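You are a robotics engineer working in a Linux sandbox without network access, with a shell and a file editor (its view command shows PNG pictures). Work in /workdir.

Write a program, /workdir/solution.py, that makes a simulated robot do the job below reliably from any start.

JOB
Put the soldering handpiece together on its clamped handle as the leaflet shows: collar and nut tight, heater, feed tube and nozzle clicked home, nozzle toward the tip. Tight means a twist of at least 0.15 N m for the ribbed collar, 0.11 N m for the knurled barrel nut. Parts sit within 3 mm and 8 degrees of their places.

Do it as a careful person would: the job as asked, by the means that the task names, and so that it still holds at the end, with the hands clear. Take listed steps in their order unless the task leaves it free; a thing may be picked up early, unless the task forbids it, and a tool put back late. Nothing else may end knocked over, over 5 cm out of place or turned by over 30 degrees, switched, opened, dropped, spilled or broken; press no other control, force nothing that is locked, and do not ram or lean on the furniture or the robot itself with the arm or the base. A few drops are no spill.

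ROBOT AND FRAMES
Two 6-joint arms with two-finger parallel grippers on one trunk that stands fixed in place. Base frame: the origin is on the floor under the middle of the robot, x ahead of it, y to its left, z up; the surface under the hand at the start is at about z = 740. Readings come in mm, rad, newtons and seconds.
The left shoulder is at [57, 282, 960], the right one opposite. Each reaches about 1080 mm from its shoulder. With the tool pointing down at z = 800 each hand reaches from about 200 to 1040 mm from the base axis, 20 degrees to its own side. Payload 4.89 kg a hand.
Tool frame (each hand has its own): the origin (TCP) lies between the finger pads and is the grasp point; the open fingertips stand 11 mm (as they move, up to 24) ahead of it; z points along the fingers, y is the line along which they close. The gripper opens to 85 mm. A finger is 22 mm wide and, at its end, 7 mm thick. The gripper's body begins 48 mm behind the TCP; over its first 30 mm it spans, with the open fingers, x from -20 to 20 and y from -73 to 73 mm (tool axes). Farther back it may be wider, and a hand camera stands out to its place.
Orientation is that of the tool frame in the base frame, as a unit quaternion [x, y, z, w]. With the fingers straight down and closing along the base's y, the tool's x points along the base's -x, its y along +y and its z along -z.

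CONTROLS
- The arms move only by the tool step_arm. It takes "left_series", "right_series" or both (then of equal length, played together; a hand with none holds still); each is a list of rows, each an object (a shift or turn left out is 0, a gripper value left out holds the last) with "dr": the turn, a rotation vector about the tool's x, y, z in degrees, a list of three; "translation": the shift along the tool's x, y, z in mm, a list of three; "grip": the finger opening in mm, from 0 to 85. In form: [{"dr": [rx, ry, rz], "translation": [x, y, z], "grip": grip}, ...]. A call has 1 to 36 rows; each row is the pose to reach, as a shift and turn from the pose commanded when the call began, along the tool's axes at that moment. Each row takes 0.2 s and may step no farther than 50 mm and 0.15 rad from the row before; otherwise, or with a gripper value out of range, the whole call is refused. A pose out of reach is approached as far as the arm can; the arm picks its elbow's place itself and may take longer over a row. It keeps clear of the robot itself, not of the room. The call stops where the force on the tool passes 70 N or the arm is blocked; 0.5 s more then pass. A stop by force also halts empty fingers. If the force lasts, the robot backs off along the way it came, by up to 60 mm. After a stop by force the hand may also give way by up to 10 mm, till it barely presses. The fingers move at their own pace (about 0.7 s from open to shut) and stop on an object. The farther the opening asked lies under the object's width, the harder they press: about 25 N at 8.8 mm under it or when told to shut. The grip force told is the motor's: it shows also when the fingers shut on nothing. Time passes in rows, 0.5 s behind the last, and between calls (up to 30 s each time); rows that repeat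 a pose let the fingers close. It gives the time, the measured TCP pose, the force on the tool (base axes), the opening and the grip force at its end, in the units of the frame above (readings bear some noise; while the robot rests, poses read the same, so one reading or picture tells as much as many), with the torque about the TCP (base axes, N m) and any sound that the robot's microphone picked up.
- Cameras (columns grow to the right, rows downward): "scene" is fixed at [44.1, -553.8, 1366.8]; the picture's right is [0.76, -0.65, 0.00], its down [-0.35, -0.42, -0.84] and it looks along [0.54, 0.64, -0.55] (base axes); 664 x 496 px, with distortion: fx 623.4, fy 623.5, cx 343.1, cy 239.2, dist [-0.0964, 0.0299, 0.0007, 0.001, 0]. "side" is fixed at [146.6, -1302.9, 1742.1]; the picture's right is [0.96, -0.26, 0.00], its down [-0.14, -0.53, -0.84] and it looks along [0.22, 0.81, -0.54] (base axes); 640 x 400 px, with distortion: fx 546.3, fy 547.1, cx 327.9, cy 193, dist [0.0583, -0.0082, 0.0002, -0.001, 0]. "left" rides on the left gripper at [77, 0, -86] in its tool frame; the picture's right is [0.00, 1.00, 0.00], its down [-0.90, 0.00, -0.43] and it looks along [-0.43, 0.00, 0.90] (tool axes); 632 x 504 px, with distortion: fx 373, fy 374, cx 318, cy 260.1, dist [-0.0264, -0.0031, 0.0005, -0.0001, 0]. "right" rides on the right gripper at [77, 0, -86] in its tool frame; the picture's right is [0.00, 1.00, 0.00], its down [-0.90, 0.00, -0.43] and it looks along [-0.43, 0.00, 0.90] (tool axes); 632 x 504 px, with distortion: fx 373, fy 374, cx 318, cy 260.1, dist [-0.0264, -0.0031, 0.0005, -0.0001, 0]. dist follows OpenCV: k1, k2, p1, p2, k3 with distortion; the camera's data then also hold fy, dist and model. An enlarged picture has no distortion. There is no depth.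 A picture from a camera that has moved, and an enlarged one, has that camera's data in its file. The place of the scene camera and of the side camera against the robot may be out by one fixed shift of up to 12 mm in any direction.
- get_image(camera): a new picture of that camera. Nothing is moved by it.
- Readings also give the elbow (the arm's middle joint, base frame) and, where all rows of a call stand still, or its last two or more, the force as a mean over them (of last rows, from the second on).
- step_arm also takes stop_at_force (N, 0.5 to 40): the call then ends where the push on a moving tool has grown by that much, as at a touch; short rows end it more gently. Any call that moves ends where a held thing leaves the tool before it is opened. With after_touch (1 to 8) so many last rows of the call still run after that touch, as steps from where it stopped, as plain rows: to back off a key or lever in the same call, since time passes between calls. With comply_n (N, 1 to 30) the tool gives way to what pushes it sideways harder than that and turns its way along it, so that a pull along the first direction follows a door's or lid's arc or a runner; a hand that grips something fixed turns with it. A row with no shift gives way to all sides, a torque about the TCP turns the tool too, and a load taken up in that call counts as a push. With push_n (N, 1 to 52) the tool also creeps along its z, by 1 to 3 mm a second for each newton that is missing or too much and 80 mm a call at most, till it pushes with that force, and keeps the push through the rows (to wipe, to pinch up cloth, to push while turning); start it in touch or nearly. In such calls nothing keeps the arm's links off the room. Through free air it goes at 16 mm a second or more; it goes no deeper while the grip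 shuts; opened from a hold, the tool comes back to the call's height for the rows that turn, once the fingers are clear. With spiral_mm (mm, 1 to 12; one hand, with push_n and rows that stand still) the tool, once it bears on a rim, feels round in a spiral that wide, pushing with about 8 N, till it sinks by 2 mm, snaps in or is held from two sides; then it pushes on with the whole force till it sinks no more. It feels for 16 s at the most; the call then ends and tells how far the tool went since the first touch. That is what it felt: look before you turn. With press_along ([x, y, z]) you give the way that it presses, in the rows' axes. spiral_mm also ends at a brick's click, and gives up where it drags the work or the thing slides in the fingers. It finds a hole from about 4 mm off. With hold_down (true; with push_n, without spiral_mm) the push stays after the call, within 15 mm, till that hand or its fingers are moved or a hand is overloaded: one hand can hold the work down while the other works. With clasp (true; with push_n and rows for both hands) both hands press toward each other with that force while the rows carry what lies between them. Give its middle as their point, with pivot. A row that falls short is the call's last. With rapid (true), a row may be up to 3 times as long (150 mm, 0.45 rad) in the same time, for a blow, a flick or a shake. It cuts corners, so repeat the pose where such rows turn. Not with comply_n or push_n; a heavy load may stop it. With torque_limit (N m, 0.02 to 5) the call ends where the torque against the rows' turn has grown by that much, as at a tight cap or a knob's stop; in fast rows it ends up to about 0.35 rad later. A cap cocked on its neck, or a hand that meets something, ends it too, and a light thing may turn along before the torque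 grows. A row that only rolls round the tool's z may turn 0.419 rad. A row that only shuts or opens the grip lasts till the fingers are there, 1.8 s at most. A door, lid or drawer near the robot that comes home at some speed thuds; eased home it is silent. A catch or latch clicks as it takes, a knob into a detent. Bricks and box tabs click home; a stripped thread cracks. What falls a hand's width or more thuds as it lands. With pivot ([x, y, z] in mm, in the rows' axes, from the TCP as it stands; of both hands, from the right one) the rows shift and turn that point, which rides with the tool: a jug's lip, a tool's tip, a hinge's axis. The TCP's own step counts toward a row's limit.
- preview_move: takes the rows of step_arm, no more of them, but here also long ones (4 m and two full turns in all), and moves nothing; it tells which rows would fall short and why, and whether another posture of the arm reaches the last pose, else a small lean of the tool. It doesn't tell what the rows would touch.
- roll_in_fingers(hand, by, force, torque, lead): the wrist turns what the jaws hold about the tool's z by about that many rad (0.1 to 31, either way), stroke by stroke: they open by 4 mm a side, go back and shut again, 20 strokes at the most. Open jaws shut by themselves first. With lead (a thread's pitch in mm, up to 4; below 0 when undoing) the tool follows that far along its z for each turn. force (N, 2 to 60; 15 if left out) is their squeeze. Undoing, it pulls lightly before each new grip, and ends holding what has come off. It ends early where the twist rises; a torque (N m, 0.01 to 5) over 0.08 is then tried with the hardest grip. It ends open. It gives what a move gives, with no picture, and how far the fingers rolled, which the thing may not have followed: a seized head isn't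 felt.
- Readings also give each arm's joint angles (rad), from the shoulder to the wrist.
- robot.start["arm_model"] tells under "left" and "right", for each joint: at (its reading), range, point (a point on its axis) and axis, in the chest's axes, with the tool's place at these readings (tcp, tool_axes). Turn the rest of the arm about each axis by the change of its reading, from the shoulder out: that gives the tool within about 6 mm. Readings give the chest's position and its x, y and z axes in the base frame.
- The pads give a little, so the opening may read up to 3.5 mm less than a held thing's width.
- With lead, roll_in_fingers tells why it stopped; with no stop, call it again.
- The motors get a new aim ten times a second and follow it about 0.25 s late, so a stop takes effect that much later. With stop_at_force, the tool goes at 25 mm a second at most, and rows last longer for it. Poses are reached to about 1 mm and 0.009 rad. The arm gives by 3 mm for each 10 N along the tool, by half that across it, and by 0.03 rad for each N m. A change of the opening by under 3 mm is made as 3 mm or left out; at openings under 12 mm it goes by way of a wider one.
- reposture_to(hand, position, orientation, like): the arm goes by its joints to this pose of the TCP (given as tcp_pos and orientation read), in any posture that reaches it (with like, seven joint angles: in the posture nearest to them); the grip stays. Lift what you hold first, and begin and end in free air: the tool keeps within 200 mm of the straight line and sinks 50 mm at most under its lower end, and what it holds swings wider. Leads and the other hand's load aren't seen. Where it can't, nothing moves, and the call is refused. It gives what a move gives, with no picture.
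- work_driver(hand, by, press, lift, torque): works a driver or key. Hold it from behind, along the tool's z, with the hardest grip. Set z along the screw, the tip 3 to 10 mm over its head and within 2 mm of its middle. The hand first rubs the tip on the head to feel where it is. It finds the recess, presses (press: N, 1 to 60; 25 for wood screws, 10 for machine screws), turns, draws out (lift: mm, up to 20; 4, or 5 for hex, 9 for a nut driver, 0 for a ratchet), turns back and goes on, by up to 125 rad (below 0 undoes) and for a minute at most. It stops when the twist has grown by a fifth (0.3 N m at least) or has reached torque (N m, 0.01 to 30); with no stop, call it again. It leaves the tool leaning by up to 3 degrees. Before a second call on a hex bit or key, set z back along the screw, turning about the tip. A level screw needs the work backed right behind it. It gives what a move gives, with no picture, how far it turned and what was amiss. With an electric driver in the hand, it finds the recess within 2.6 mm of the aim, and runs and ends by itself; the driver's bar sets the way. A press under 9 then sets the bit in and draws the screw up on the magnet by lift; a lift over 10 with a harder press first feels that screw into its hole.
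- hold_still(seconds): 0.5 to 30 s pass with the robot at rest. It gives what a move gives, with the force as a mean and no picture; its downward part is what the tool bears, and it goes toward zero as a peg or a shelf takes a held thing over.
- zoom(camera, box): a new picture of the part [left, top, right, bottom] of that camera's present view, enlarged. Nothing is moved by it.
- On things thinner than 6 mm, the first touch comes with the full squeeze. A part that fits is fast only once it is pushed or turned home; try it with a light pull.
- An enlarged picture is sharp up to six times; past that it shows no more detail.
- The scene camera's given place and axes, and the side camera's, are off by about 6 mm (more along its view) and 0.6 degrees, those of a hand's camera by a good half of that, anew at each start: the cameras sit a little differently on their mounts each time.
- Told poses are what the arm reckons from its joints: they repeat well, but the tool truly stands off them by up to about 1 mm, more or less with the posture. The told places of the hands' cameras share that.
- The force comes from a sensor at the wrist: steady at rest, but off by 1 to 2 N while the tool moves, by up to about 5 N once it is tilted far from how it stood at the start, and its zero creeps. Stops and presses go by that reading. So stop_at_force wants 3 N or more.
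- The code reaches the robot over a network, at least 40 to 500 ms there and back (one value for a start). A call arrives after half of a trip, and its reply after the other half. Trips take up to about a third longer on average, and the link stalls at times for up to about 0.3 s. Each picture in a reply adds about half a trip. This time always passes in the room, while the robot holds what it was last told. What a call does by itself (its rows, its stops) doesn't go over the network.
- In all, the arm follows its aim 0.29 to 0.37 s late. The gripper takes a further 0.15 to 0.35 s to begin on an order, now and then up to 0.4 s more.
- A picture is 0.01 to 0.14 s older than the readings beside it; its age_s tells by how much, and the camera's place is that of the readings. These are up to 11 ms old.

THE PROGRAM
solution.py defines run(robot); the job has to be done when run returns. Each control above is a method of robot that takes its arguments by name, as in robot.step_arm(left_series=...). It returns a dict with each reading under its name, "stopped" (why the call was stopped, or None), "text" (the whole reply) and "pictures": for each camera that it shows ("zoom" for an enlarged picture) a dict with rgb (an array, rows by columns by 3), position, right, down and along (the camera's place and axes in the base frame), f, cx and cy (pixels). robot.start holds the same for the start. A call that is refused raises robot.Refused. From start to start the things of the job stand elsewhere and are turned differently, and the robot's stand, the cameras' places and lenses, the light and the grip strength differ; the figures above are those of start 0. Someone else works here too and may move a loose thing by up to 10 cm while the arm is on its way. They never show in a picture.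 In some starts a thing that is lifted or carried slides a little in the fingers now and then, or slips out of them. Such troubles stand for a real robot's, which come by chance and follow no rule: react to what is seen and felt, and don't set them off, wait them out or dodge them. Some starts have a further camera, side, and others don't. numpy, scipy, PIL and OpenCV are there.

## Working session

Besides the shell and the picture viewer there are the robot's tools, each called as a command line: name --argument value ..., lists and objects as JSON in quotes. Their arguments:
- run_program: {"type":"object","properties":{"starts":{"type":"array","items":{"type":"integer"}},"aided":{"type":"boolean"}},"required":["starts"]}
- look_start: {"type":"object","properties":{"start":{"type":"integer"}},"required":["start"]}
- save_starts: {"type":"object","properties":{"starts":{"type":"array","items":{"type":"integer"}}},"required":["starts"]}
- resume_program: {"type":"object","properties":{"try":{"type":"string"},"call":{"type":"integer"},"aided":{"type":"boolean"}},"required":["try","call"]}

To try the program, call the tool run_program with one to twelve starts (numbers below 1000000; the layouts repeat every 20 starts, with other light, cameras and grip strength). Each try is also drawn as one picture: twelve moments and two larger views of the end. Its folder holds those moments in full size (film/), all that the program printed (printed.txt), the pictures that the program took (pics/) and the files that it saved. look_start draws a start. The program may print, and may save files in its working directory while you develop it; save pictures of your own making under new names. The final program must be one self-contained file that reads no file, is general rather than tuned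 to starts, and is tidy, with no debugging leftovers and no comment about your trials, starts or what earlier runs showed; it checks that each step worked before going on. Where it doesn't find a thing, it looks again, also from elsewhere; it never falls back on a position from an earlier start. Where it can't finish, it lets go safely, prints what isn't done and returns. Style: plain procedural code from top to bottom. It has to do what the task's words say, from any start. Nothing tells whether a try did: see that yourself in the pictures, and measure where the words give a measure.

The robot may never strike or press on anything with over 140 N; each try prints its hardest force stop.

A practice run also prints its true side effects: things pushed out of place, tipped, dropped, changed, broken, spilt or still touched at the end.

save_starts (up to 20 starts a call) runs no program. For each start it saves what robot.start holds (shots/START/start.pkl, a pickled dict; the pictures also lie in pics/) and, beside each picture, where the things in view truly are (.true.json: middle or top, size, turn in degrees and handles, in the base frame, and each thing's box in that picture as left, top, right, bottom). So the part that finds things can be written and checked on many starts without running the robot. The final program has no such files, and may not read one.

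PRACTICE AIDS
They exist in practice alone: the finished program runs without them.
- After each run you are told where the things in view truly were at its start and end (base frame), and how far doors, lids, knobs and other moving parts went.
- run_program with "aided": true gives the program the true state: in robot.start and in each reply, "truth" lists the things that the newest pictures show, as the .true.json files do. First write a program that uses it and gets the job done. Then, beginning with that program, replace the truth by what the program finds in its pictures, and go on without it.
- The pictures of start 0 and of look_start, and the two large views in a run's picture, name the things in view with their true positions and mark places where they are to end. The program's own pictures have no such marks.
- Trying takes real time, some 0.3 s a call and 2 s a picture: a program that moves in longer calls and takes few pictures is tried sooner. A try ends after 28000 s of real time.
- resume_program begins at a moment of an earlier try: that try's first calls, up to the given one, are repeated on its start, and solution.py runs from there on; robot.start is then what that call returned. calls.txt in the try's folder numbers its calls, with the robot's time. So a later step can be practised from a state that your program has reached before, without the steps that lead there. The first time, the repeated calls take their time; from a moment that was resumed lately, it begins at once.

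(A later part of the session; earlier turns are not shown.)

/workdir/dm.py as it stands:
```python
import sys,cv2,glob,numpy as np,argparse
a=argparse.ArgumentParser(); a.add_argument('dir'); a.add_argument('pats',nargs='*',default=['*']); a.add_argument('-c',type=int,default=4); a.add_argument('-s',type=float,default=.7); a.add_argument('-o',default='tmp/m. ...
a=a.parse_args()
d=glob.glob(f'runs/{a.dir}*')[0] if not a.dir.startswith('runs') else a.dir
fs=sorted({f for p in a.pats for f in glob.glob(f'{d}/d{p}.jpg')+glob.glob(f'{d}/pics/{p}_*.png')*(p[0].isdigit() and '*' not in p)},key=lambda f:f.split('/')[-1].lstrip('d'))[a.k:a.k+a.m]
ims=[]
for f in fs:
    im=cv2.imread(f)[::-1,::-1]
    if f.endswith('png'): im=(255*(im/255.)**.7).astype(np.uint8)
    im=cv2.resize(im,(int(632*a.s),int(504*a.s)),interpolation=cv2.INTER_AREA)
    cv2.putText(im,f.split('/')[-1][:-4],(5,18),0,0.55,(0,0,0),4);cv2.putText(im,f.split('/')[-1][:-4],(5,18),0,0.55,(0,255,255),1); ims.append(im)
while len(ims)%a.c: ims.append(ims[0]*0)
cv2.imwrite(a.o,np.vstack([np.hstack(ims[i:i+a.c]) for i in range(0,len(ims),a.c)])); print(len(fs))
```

run_program --starts '[0,4,5,8,12,14]' --aided true

```text
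start 0: the program ran to its end; ended at 91 s after 73 calls; force stops 0; side effects: none; picture: runs/015_start0/film.png
truly, at the start (base frame, mm): feed bracket middle [477.0, -17.0, 744.0], turned 106.0 degrees; brass spacer middle [559.0, -130.0, 747.0], turned -82.0 degrees; soldering tip middle [550.0, 240.0, 776.0], turned 90.0 degrees; steel barrel middle [590.0, 185.0, 773.0], turned -31.0 degrees; ceramic heater middle [610.0, 240.0, 787.0], turned -90.0 degrees; ribbed collar middle [633.0, -17.0, 753.0], turned -8.0 degrees; knurled barrel nut middle [418.0, -128.0, 747.0], turned -124.0 degrees; feed tube middle [625.0, -100.0, 780.0], turned -90.0 degrees; bent nozzle middle [616.0, -160.0, 772.0], turned 0.0 degrees; orange-banded potentiometer middle [529.0, -313.0, 761.0], turned -90.0 degrees; orange-sleeved lead middle [637.0, -313.0, 760.0]; blue-banded potentiometer middle [529.0, -359.0, 761.0], turned -90.0 degrees; blue-sleeved lead middle [637.0, -359.0, 760.0]; purple-banded potentiometer middle [529.0, -405.0, 761.0], turned -90.0 degrees; purple-sleeved lead middle [637.0, -405.0, 760.0]; three-way plug middle [740.0, -317.0, 745.0], turned -90.0 degrees
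truly, at the end (base frame, mm): feed bracket middle [477.0, -17.0, 744.0], turned 106.0 degrees; brass spacer middle [559.0, -130.0, 747.0], turned -82.0 degrees; soldering tip middle [550.0, 240.0, 776.0], turned 90.0 degrees; steel barrel middle [590.0, 185.0, 773.0], turned -31.0 degrees; ceramic heater middle [610.0, 240.0, 787.0], turned -90.0 degrees; ribbed collar middle [633.0, -17.0, 753.0], turned -8.0 degrees; knurled barrel nut middle [418.0, -128.0, 747.0], turned -124.0 degrees; feed tube middle [625.0, -100.0, 780.0], turned -90.0 degrees; bent nozzle middle [616.0, -160.0, 772.0], turned 0.0 degrees; orange-banded potentiometer middle [529.0, -313.0, 761.0], turned -90.0 degrees; orange-sleeved lead middle [637.0, -313.0, 760.0]; leaflet middle [838.0, -17.0, 873.0], turned -79.0 degrees; blue-banded potentiometer middle [529.0, -359.0, 761.0], turned -90.0 degrees; blue-sleeved lead middle [637.0, -359.0, 760.0]; three-way plug middle [740.0, -317.0, 745.0], turned -90.0 degrees; purple-banded potentiometer middle [529.0, -405.0, 761.0], turned -90.0 degrees
handle 0.7432537 [np.float32(0.45), np.float32(0.48), np.float32(0.52), np.float32(0.54), np.float32(0.55), np.float32(0.6), np.float32(0.63), np.float32(0.74)] (array([559.42,  28.21, 740.  ]), 0.0)
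cal 0.7327139474397101 [-3.69  4.77 -3.85  0.05 -0.02 -0.05]
cal 0.736755409417174 [-3.23 -0.54 -3.37  0.22 -0.16  0.03]
cal 0.8252995933012861 [-3.73  0.62  0.46  0.25 -0.16  0.47]
cal 0.6685033146762345 [ 4.28 -1.16 -3.87  0.05  0.22 -0.07]
cal 0.6969831096145996 [-2.33 -1.64 -3.7   0.17  0.05 -0.05]
cal 0.7090836318131117 [-0.71 -2.84 -3.32 -0.09  0.31 -0.13]
calibrated left [ 5.58  1.05 -0.63 -0.25 -0.29  0.14  0.62  2.23 -0.19  0.35] [560.04  30.45 739.81] 0.3485910978015823 [ 0.42 -0.52 -0.9  -0.51  0.2  -0.79  0.16 -0.4   0.52 -1.19  0.6   0.45  0.54  0.19 -0.88  0.16 -0.34 -0.84  0.53  0.33 -0.85]
lugs [1.03 0.16]
cal 0.3799507477250171 [-1.52  0.68  1.63 -0.17  0.03 -0.05]
cal 0.4483774194788344 [-1.62 -1.73  1.99 -0.13  0.05 -0.11]
cal 0.6557292362986472 [-2.2  -2.74  5.24 -0.1  -0.1  -0.38]
cal 0.3475944835243079 [ 0.88 -3.94 -1.21 -0.07  0.01  0.03]
cal 0.3745962984819844 [-1.63 -2.6   0.99 -0.05 -0.1  -0.02]
cal 0.3726067186038916 [-2.49 -1.92 -1.66 -0.    0.03 -0.09]
calibrated right [-0.8   1.37  3.96 -0.21 -0.05 -0.02  0.37 -1.69 -0.41 -0.36] [560.42  28.75 739.39] -0.016126814030112263 [ 1.6  -0.05 -0.26 -1.29 -0.53 -0.48  1.08  0.82  0.6  -0.44 -0.53  0.6   0.01  1.89 -1.25  0.9  -1.57 -0.58 -2.55  0.28 -0.8 ]
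lugs [1.57 0.03]
== snap calibrated call 33 t 70.3 cpu 12

start 4: the program ran to its end; ended at 90 s after 73 calls; force stops 0; side effects: none; picture: runs/015_start4/film.png
truly, at the start (base frame, mm): feed bracket middle [679.0, 53.0, 744.0], turned 54.0 degrees; brass spacer middle [666.0, -7.0, 747.0], turned 19.0 degrees; soldering tip middle [550.0, 240.0, 776.0], turned 90.0 degrees; steel barrel middle [673.0, 313.0, 765.0], turned 140.0 degrees; ceramic heater middle [610.0, 240.0, 787.0], turned -90.0 degrees; ribbed collar middle [670.0, 116.0, 753.0], turned -105.0 degrees; knurled barrel nut middle [622.0, 36.0, 747.0], turned -172.0 degrees; feed tube middle [625.0, -100.0, 780.0], turned -90.0 degrees; bent nozzle middle [616.0, -160.0, 772.0], turned 0.0 degrees; leaflet middle [852.0, -76.0, 873.0], turned -95.0 degrees; orange-sleeved lead middle [637.0, -313.0, 760.0]; orange-banded potentiometer middle [529.0, -313.0, 761.0], turned -90.0 degrees; blue-sleeved lead middle [637.0, -359.0, 760.0]; blue-banded potentiometer middle [529.0, -359.0, 761.0], turned -90.0 degrees; three-way plug middle [740.0, -317.0, 745.0], turned -90.0 degrees; three-way plug middle [740.0, -354.0, 745.0], turned -90.0 degrees
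truly, at the end (base frame, mm): feed bracket middle [679.0, 53.0, 744.0], turned 54.0 degrees; brass spacer middle [666.0, -7.0, 747.0], turned 19.0 degrees; soldering tip middle [550.0, 240.0, 776.0], turned 90.0 degrees; steel barrel middle [673.0, 313.0, 765.0], turned 140.0 degrees; ceramic heater middle [610.0, 240.0, 787.0], turned -90.0 degrees; ribbed collar middle [670.0, 116.0, 753.0], turned -105.0 degrees; knurled barrel nut middle [622.0, 36.0, 747.0], turned -172.0 degrees; feed tube middle [625.0, -100.0, 780.0], turned -90.0 degrees; bent nozzle middle [616.0, -160.0, 772.0], turned 0.0 degrees; orange-banded potentiometer middle [529.0, -313.0, 761.0], turned -90.0 degrees; orange-sleeved lead middle [637.0, -313.0, 760.0]; leaflet middle [852.0, -76.0, 873.0], turned -95.0 degrees; blue-banded potentiometer middle [529.0, -359.0, 761.0], turned -90.0 degrees; blue-sleeved lead middle [637.0, -359.0, 760.0]; three-way plug middle [740.0, -317.0, 745.0], turned -90.0 degrees; purple-banded potentiometer middle [529.0, -405.0, 761.0], turned -90.0 degrees
handle 0.6962552 [np.float32(0.44), np.float32(0.48), np.float32(0.53), np.float32(0.54), np.float32(0.55), np.float32(0.56), np.float32(0.63), np.float32(0.7)] (array([562.61,  26.03, 740.  ]), 0.0)
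cal 0.5795106069384692 [-3.52  2.25  5.68 -0.13  0.16 -0.07]
cal 0.47261396780788734 [0.45 2.07 2.83 0.06 0.08 0.03]
cal 0.8094884308880541 [ 0.9   1.63  4.21 -0.14  0.15 -0.12]
cal 0.4144688313790069 [-2.25  6.9   2.15  0.22  0.05 -0.09]
cal 0.3910426686420997 [ 0.17  1.58  0.85 -0.17  0.07 -0.15]
cal 0.35443101155382656 [-0.61  2.53  2.66 -0.22 -0.06  0.01]
calibrated left [-0.65 -2.97  3.31  0.42 -0.1   0.11 -3.6   3.64 -0.74 -0.23] [559.01  29.67 739.26] -0.23243902946205863 [ 0.5   0.32  0.63 -0.99 -0.35 -0.    0.53 -0.61  0.45 -0.68  0.32  0.47 -0.59  0.35 -0.74  0.95 -0.48 -1.26  0.19  0.25 -1.56]
lugs [ 1.25 -0.02]
cal 0.7180526949995674 [ 0.76  1.01  5.89 -0.38 -0.22  0.02]
cal 0.47105263350192217 [ 2.85  1.12  1.71 -0.04 -0.17  0.03]
cal 0.8494565148404237 [ 3.93  1.76  7.03  0.19 -0.15  0.53]
cal 0.6943842261373849 [ 2.62 -0.14  5.6   0.17  0.07 -0.11]
cal 0.7019582054985611 [ 1.2  -0.25  5.98  0.04 -0.38 -0.  ]
cal 0.6982640516764584 [-0.86 -1.82  4.1  -0.01 -0.51 -0.08]
calibrated right [-0.1   0.79  3.98  0.71  0.12 -0.08  1.74  0.52  1.07  0.64] [560.75  30.17 740.33] 0.4028944624001141 [ 0.19 -0.41  0.23 -0.01  2.35 -1.25  0.92 -0.01  0.57 -0.31 -1.15  0.46  0.26  0.07  0.14 -0.04 -0.94  0.23 -1.07  0.79  0.14]
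lugs [1.3  0.09]
== snap calibrated call 33 t 70.5 cpu 15

start 5: the program ran to its end; ended at 89 s after 73 calls; force stops 0; side effects: none; picture: runs/015_start5/film.png
truly, at the start (base frame, mm): feed bracket middle [761.0, -233.0, 744.0], turned 144.0 degrees; brass spacer middle [437.0, 183.0, 747.0], turned 98.0 degrees; soldering tip middle [600.0, 240.0, 776.0], turned 90.0 degrees; steel barrel middle [426.0, -35.0, 765.0], turned -154.0 degrees; ceramic heater middle [660.0, 240.0, 787.0], turned -90.0 degrees; ribbed collar middle [672.0, 74.0, 753.0], turned 163.0 degrees; knurled barrel nut middle [430.0, -224.0, 747.0], turned 116.0 degrees; feed tube middle [675.0, -100.0, 780.0], turned -90.0 degrees; bent nozzle middle [667.0, -160.0, 772.0], turned 0.0 degrees; blue-sleeved lead middle [687.0, -359.0, 760.0]; purple-sleeved lead middle [687.0, -404.0, 760.0]; orange-sleeved lead middle [687.0, -312.0, 760.0]; blue-banded potentiometer middle [579.0, -359.0, 761.0], turned -90.0 degrees; leaflet middle [863.0, 100.0, 873.0], turned -74.0 degrees; purple-banded potentiometer middle [579.0, -405.0, 761.0], turned -90.0 degrees; orange-banded potentiometer middle [579.0, -313.0, 761.0], turned -90.0 degrees
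truly, at the end (base frame, mm): feed bracket middle [761.0, -233.0, 744.0], turned 144.0 degrees; brass spacer middle [437.0, 183.0, 747.0], turned 98.0 degrees; soldering tip middle [600.0, 240.0, 776.0], turned 90.0 degrees; steel barrel middle [426.0, -35.0, 765.0], turned -154.0 degrees; ceramic heater middle [660.0, 240.0, 787.0], turned -90.0 degrees; ribbed collar middle [672.0, 74.0, 753.0], turned 163.0 degrees; knurled barrel nut middle [430.0, -224.0, 747.0], turned 116.0 degrees; feed tube middle [675.0, -100.0, 780.0], turned -90.0 degrees; bent nozzle middle [667.0, -160.0, 772.0], turned 0.0 degrees; leaflet middle [863.0, 100.0, 873.0], turned -74.0 degrees; orange-banded potentiometer middle [579.0, -313.0, 761.0], turned -90.0 degrees; orange-sleeved lead middle [687.0, -312.0, 760.0]; blue-banded potentiometer middle [579.0, -359.0, 761.0], turned -90.0 degrees; blue-sleeved lead middle [687.0, -359.0, 760.0]; three-way plug middle [791.0, -317.0, 745.0], turned -90.0 degrees; purple-banded potentiometer middle [579.0, -405.0, 761.0], turned -90.0 degrees
handle 0.71646726 [np.float32(0.47), np.float32(0.49), np.float32(0.56), np.float32(0.57), np.float32(0.57), np.float32(0.6), np.float32(0.68), np.float32(0.72)] (array([611.39,  26.73, 740.  ]), 0.0)
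cal 0.7788785737394399 [-3.78  5.19  0.97  0.28  0.22 -0.04]
cal 0.7851761576997117 [-1.54  2.29  0.53 -0.11  0.13 -0.04]
cal 0.8250549942650515 [-1.5   2.33  0.83 -0.09  0.11  0.23]
cal 0.705092144855667 [ 1.7   3.85  0.98 -0.18 -0.13 -0.02]
cal 0.7684450736081726 [-1.65  1.9   0.79 -0.1   0.29  0.01]
cal 0.6881740038420412 [-2.24  2.16  1.26 -0.05  0.3  -0.03]
calibrated left [ 2.8  -1.14  0.18 -0.02 -0.07  0.14 -0.99  4.77  0.46  0.1 ] [610.4   31.5  740.46] 0.10133718858009265 [-0.02 -0.27 -0.05 -0.69  0.34 -0.03 -0.15 -0.08  0.11 -0.38  0.09  0.03  0.19 -0.31 -0.05  0.35 -0.25 -0.12  0.91  0.4  -0.1 ]
lugs [0.86 0.12]
cal 0.6705296438447943 [ 0.8  -1.2   3.39  0.12  0.35 -0.02]
cal 0.7439285542462343 [ 0.5  -0.67  3.59 -0.12 -0.04  0.06]
cal 0.7626579549046179 [ 0.68 -1.08  0.64  0.21  0.12  0.3 ]
cal 0.6423214164880867 [-0.5  -2.88  3.84 -0.03 -0.4  -0.02]
cal 0.6609367303627965 [-0.54 -1.46  3.68 -0.29 -0.    0.04]
cal 0.6840539137051362 [-2.11 -2.98  2.7  -0.35 -0.01 -0.04]
calibrated right [-1.45 -1.88  1.52 -0.19  0.18 -0.02  0.21 -2.08  0.32  0.28] [610.61  29.42 740.78] 0.37706609176960615 [-0.28  0.35  0.46  0.11 -0.55  0.62 -0.24 -0.12 -0.49  0.55  0.54 -0.24 -0.44 -0.29  0.6  -0.05 -0.17  0.54  0.26  0.11  0.54]
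lugs [0.95 0.12]
== snap calibrated call 33 t 69.3 cpu 13

start 8: the program ran to its end; ended at 84 s after 73 calls; force stops 0; side effects: none; picture: runs/015_start8/film.png
truly, at the start (base frame, mm): feed bracket middle [546.0, -38.0, 744.0], turned 129.0 degrees; brass spacer middle [570.0, -99.0, 747.0], turned 131.0 degrees; soldering tip middle [600.0, 340.0, 776.0], turned 90.0 degrees; steel barrel middle [638.0, 215.0, 751.0], turned -4.0 degrees; ceramic heater middle [660.0, 340.0, 787.0], turned -90.0 degrees; ribbed collar middle [710.0, 84.0, 753.0], turned -63.0 degrees; knurled barrel nut middle [443.0, 154.0, 747.0], turned -144.0 degrees; feed tube middle [675.0, 0.0, 780.0], turned -90.0 degrees; bent nozzle middle [666.0, -60.0, 772.0], turned 0.0 degrees; orange-banded potentiometer middle [579.0, -213.0, 761.0], turned -90.0 degrees; blue-banded potentiometer middle [579.0, -259.0, 761.0], turned -90.0 degrees; orange-sleeved lead middle [687.0, -213.0, 760.0]; blue-sleeved lead middle [687.0, -259.0, 760.0]; purple-banded potentiometer middle [579.0, -305.0, 761.0], turned -90.0 degrees; purple-sleeved lead middle [687.0, -305.0, 760.0]; red-banded potentiometer middle [579.0, -351.0, 761.0], turned -90.0 degrees
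truly, at the end (base frame, mm): feed bracket middle [546.0, -38.0, 744.0], turned 129.0 degrees; brass spacer middle [570.0, -99.0, 747.0], turned 131.0 degrees; soldering tip middle [600.0, 340.0, 776.0], turned 90.0 degrees; steel barrel middle [638.0, 215.0, 751.0], turned -4.0 degrees; ceramic heater middle [660.0, 340.0, 787.0], turned -90.0 degrees; ribbed collar middle [710.0, 84.0, 753.0], turned -63.0 degrees; knurled barrel nut middle [443.0, 154.0, 747.0], turned -144.0 degrees; feed tube middle [675.0, 0.0, 780.0], turned -90.0 degrees; bent nozzle middle [666.0, -60.0, 772.0], turned 0.0 degrees; orange-banded potentiometer middle [579.0, -213.0, 761.0], turned -90.0 degrees; orange-sleeved lead middle [687.0, -213.0, 760.0]; leaflet middle [873.0, 151.0, 873.0], turned -90.0 degrees; blue-banded potentiometer middle [579.0, -259.0, 761.0], turned -90.0 degrees; blue-sleeved lead middle [687.0, -259.0, 760.0]; three-way plug middle [790.0, -217.0, 745.0], turned -90.0 degrees; purple-banded potentiometer middle [579.0, -305.0, 761.0], turned -90.0 degrees
handle 0.693101 [np.float32(0.46), np.float32(0.5), np.float32(0.5), np.float32(0.54), np.float32(0.57), np.float32(0.6), np.float32(0.69), np.float32(0.69)] (array([610.76, 124.48, 740.  ]), 0.0)
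cal 0.7391702695641696 [-2.37  7.77  2.47 -0.12  0.03 -0.07]
cal 0.7314909202169684 [-1.61  2.8   2.89 -0.21 -0.23  0.  ]
cal 0.8022974785144177 [-0.89  2.01  2.05  0.22 -0.3  -0.28]
cal 0.6250392720564962 [ 2.07  2.48  2.55  0.06 -0.12  0.07]
cal 0.6829102856256518 [-2.6   3.17  2.5  -0.11 -0.14  0.09]
cal 0.6314397754515783 [-3.35  3.36  1.52 -0.02 -0.17  0.03]
calibrated left [ 2.96  1.07  1.5   0.36  0.09  0.06  0.1   5.38  0.39 -0.38] [610.85 129.86 740.39] -0.3842474206289413 [ 0.19  0.12  0.28 -0.43  0.17  0.28 -0.15 -0.22 -0.13 -0.04 -0.3   0.12  0.1   0.21  0.31  0.02  0.35  0.31  0.49 -0.24  0.29]
lugs [0.95 0.15]
cal 0.7198094806639697 [-2.03  0.32  1.79  0.33  0.11 -0.01]
cal 0.7653625820704111 [-1.54  0.28  1.54 -0.01  0.25  0.08]
cal 0.8553950758356849 [-1.91 -0.02  0.7  -0.19 -0.21  0.19]
cal 0.7136935490763573 [-1.52 -0.1   1.9  -0.4  -0.06 -0.01]
cal 0.7057431755798084 [-2.21 -0.42  1.68 -0.07  0.37 -0.08]
cal 0.68927868543385 [-2.9  -1.47  1.38 -0.16  0.34 -0.15]
calibrated right [ 0.12 -0.87  0.87 -0.21 -0.01  0.07 -1.8   0.06  0.36  0.12] [609.05 129.93 740.75] -0.2623372728675888 [-0.41 -0.21  0.2  -0.07 -0.52  0.14 -0.29  0.03 -0.13  0.05  0.38 -0.15  0.13 -0.53  0.23 -0.07  0.79  0.21  0.7   0.02  0.41]
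lugs [ 1.17 -0.04]
== snap calibrated call 33 t 67.3 cpu 13

start 12: the program ran to its end; ended at 87 s after 73 calls; force stops 0; side effects: none; picture: runs/015_start12/film.png
truly, at the start (base frame, mm): feed bracket middle [709.0, -113.0, 744.0], turned 87.0 degrees; brass spacer middle [595.0, 19.0, 755.0], turned -17.0 degrees; soldering tip middle [550.0, 240.0, 776.0], turned 90.0 degrees; steel barrel middle [707.0, -8.0, 765.0], turned 145.0 degrees; ceramic heater middle [610.0, 240.0, 787.0], turned -90.0 degrees; ribbed collar middle [497.0, 51.0, 753.0], turned 81.0 degrees; knurled barrel nut middle [515.0, -41.0, 747.0], turned 95.0 degrees; feed tube middle [625.0, -100.0, 780.0], turned -90.0 degrees; bent nozzle middle [616.0, -160.0, 772.0], turned 0.0 degrees; orange-sleeved lead middle [637.0, -313.0, 760.0]; orange-banded potentiometer middle [529.0, -313.0, 761.0], turned -90.0 degrees; blue-sleeved lead middle [637.0, -359.0, 760.0]; blue-banded potentiometer middle [529.0, -359.0, 761.0], turned -90.0 degrees; three-way plug middle [740.0, -317.0, 745.0], turned -90.0 degrees; tub of rivets middle [871.0, 409.0, 769.0], turned -77.0 degrees; purple-sleeved lead middle [637.0, -405.0, 760.0]
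truly, at the end (base frame, mm): feed bracket middle [709.0, -113.0, 744.0], turned 87.0 degrees; brass spacer middle [595.0, 19.0, 755.0], turned -17.0 degrees; soldering tip middle [550.0, 240.0, 776.0], turned 90.0 degrees; steel barrel middle [707.0, -8.0, 765.0], turned 145.0 degrees; ceramic heater middle [610.0, 240.0, 787.0], turned -90.0 degrees; ribbed collar middle [497.0, 51.0, 753.0], turned 81.0 degrees; knurled barrel nut middle [515.0, -41.0, 747.0], turned 95.0 degrees; feed tube middle [625.0, -100.0, 780.0], turned -90.0 degrees; bent nozzle middle [616.0, -160.0, 772.0], turned 0.0 degrees; orange-banded potentiometer middle [529.0, -313.0, 761.0], turned -90.0 degrees; orange-sleeved lead middle [637.0, -313.0, 760.0]; blue-banded potentiometer middle [529.0, -359.0, 761.0], turned -90.0 degrees; blue-sleeved lead middle [637.0, -359.0, 760.0]; leaflet middle [859.0, 51.0, 873.0], turned -93.0 degrees; three-way plug middle [740.0, -317.0, 745.0], turned -90.0 degrees; purple-banded potentiometer middle [529.0, -405.0, 761.0], turned -90.0 degrees
handle 0.7740652 [np.float32(0.46), np.float32(0.49), np.float32(0.56), np.float32(0.57), np.float32(0.59), np.float32(0.59), np.float32(0.72), np.float32(0.77)] (array([555.54,  30.18, 740.  ]), 0.0)
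cal 0.7578706924374126 [ 4.95  1.55 -2.97  0.06  0.04 -0.02]
cal 0.7441866684066573 [ 2.29  1.9  -2.29 -0.1   0.08  0.02]
cal 0.8494200704601691 [ 1.95  0.95 -1.65 -0.04 -0.   -0.22]
cal 0.7293134036107105 [ 2.98 -0.92 -2.91 -0.16  0.08 -0.01]
cal 0.7557668354239452 [ 2.81  1.5  -2.84  0.01  0.18  0.05]
cal 0.6945271100790057 [ 4.58 -0.09 -3.23  0.06  0.07  0.01]
calibrated left [-1.01  2.87 -1.32  0.15  0.35 -0.06  4.1   0.32 -0.47 -0.19] [559.63  30.5  739.53] -0.19236207660114862 [ 0.09 -0.1  -0.1  -0.34  0.25 -0.18  0.36 -0.16 -0.06  0.37 -0.18  0.12  0.25  0.32 -0.07 -0.34  0.45 -0.03 -0.46 -0.4  -0.14]
lugs [0.92 0.17]
cal 0.7345742558321031 [ 1.51 -3.67  2.25  0.05  0.17 -0.04]
cal 0.7563707017239498 [ 4.3  -0.52  1.16 -0.01  0.08 -0.01]
cal 0.8083211778792352 [ 4.36 -0.47  1.68  0.09  0.    0.59]
cal 0.692126347477206 [ 1.83  1.62  2.38 -0.18 -0.1  -0.07]
cal 0.7102705385377192 [ 4.12 -1.1   2.23 -0.17  0.11 -0.08]
cal 0.7032876817051508 [ 3.16 -2.35  2.59 -0.33 -0.09 -0.06]
calibrated right [ 2.09 -2.43  1.16  0.04 -0.07  0.16  1.39 -0.98  0.14  0.43] [561.02  29.52 739.67] 0.2380312036796546 [ 0.05 -0.36 -0.03 -0.7   0.32 -0.05 -0.1   0.12  0.12 -0.42 -0.13  0.12  0.18 -0.28  0.03  0.16 -0.41 -0.04  1.06  0.6  -0.16]
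lugs [ 1.23 -0.07]
== snap calibrated call 33 t 71.1 cpu 16

start 14: the program ran to its end; ended at 93 s after 73 calls; force stops 0; side effects: none; picture: runs/015_start14/film.png
truly, at the start (base frame, mm): feed bracket middle [667.0, -32.0, 744.0], turned 36.0 degrees; brass spacer middle [455.0, 329.0, 747.0], turned -78.0 degrees; soldering tip middle [550.0, 240.0, 776.0], turned 90.0 degrees; steel barrel middle [719.0, 315.0, 765.0], turned -45.0 degrees; ceramic heater middle [610.0, 240.0, 787.0], turned -90.0 degrees; ribbed collar middle [329.0, -25.0, 753.0], turned 131.0 degrees; knurled barrel nut middle [489.0, -51.0, 747.0], turned 86.0 degrees; feed tube middle [625.0, -100.0, 780.0], turned -90.0 degrees; bent nozzle middle [616.0, -160.0, 772.0], turned 0.0 degrees; orange-banded potentiometer middle [529.0, -313.0, 761.0], turned -90.0 degrees; orange-sleeved lead middle [637.0, -313.0, 760.0]; blue-banded potentiometer middle [529.0, -359.0, 761.0], turned -90.0 degrees; blue-sleeved lead middle [637.0, -359.0, 760.0]; tub of rivets middle [871.0, 409.0, 769.0], turned -77.0 degrees; purple-banded potentiometer middle [529.0, -405.0, 761.0], turned -90.0 degrees; tub of springs middle [875.0, 477.0, 769.0], turned -90.0 degrees
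truly, at the end (base frame, mm): feed bracket middle [667.0, -32.0, 744.0], turned 36.0 degrees; brass spacer middle [455.0, 329.0, 747.0], turned -78.0 degrees; soldering tip middle [550.0, 240.0, 776.0], turned 90.0 degrees; steel barrel middle [719.0, 315.0, 765.0], turned -45.0 degrees; ceramic heater middle [610.0, 240.0, 787.0], turned -90.0 degrees; ribbed collar middle [329.0, -25.0, 753.0], turned 131.0 degrees; knurled barrel nut middle [489.0, -51.0, 747.0], turned 86.0 degrees; feed tube middle [625.0, -100.0, 780.0], turned -90.0 degrees; bent nozzle middle [616.0, -160.0, 772.0], turned 0.0 degrees; orange-banded potentiometer middle [529.0, -313.0, 761.0], turned -90.0 degrees; orange-sleeved lead middle [637.0, -313.0, 760.0]; leaflet middle [810.0, 27.0, 873.0], turned -90.0 degrees; blue-banded potentiometer middle [529.0, -359.0, 761.0], turned -90.0 degrees; blue-sleeved lead middle [637.0, -359.0, 760.0]; three-way plug middle [740.0, -317.0, 745.0], turned -90.0 degrees; purple-banded potentiometer middle [529.0, -405.0, 761.0], turned -90.0 degrees
handle 0.77136165 [np.float32(0.5), np.float32(0.5), np.float32(0.59), np.float32(0.59), np.float32(0.61), np.float32(0.61), np.float32(0.76), np.float32(0.77)] (array([562.05,  27.7 , 740.  ]), 0.0)
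cal 0.7758473488058057 [-5.33  2.12 -3.47  0.25  0.13 -0.05]
cal 0.7696302034405279 [-2.67  0.25 -4.14 -0.11  0.07  0.08]
cal 0.874085004823342 [-3.66  0.4  -0.23  0.21 -0.09  0.15]
cal 0.7378410699112019 [ 2.05  3.19 -3.1  -0.11 -0.05 -0.02]
cal 0.7558100285102183 [-1.28 -0.77 -3.36 -0.01  0.21  0.02]
cal 0.7025044419987255 [-0.04 -1.49 -1.18  0.01  0.19 -0.09]
calibrated left [ 1.83 -0.95 -1.79 -0.16  0.27 -0.1  -1.69  2.99  0.35  0.23] [560.36  30.69 740.35] 0.22857692557913065 [-0.31 -0.22 -0.94  0.33  0.37 -0.88  0.72 -0.28  0.34 -0.3   0.52  0.51  0.06 -0.68 -0.81  0.35 -0.25 -0.89 -0.72  0.46 -0.84]
lugs [0.98 0.05]
cal 0.7312479889046979 [-3.37 -0.95 -4.06  0.15  0.07 -0.02]
cal 0.7834098220905374 [-1.52 -5.61 -2.16  0.13  0.09  0.01]
cal 0.8833227382476647 [-1.44 -4.9  -1.76  0.13  0.1   0.08]
cal 0.7494443429914058 [ 3.57 -2.68 -3.81 -0.06  0.07 -0.01]
cal 0.7287370092969974 [-0.77 -5.01 -3.95  0.03  0.14 -0.05]
cal 0.7054424088394277 [ 1.31 -3.06 -4.69 -0.09  0.08 -0.03]
calibrated right [ 2.5   4.64 -1.24  0.23 -0.19  0.05  0.14 -1.45 -0.67  0.05] [560.51  29.23 739.68] 0.2749077636755117 [ 0.1   0.27 -0.2   0.1   0.22 -0.11 -0.26 -0.22  0.07 -0.28 -0.24 -0.02  0.07  0.27 -0.1   0.16  0.48 -0.14  0.26 -0.56 -0.09]
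lugs [ 1.29 -0.04]
== snap calibrated call 33 t 71.0 cpu 12
```

```bash
ls /workdir/runs
```

```text
002_start13
003_start13
004_start13
005_start13
006_start13
007_start13
008_start13
009_start13
010_start13
011_start13
012_start13
013_start13
014_start13
015_start0
015_start12
015_start14
015_start4
015_start5
015_start8
```

```bash
cd /workdir && for d in runs/015*; do echo $d $(stat -c '%y' $d/v*.pkl | sort | sed -n '1p;$p' | cut -c12-19); done; python3 dm.py runs/015_start0 '*cal' -k 6 -c 3 -s 1 -o tmp/m1.png; python3 dm.py runs/015_start4 '*cal' -m 6 -c 3 -s 1 -o tmp/m2.png
```

```text
runs/015_start0 10:46:43 10:49:58
runs/015_start12 10:45:58 10:49:27
runs/015_start14 10:46:46 10:50:03
runs/015_start4 10:45:53 10:49:25
runs/015_start5 10:45:58 10:49:26
runs/015_start8 10:45:55 10:49:17
6
6
```

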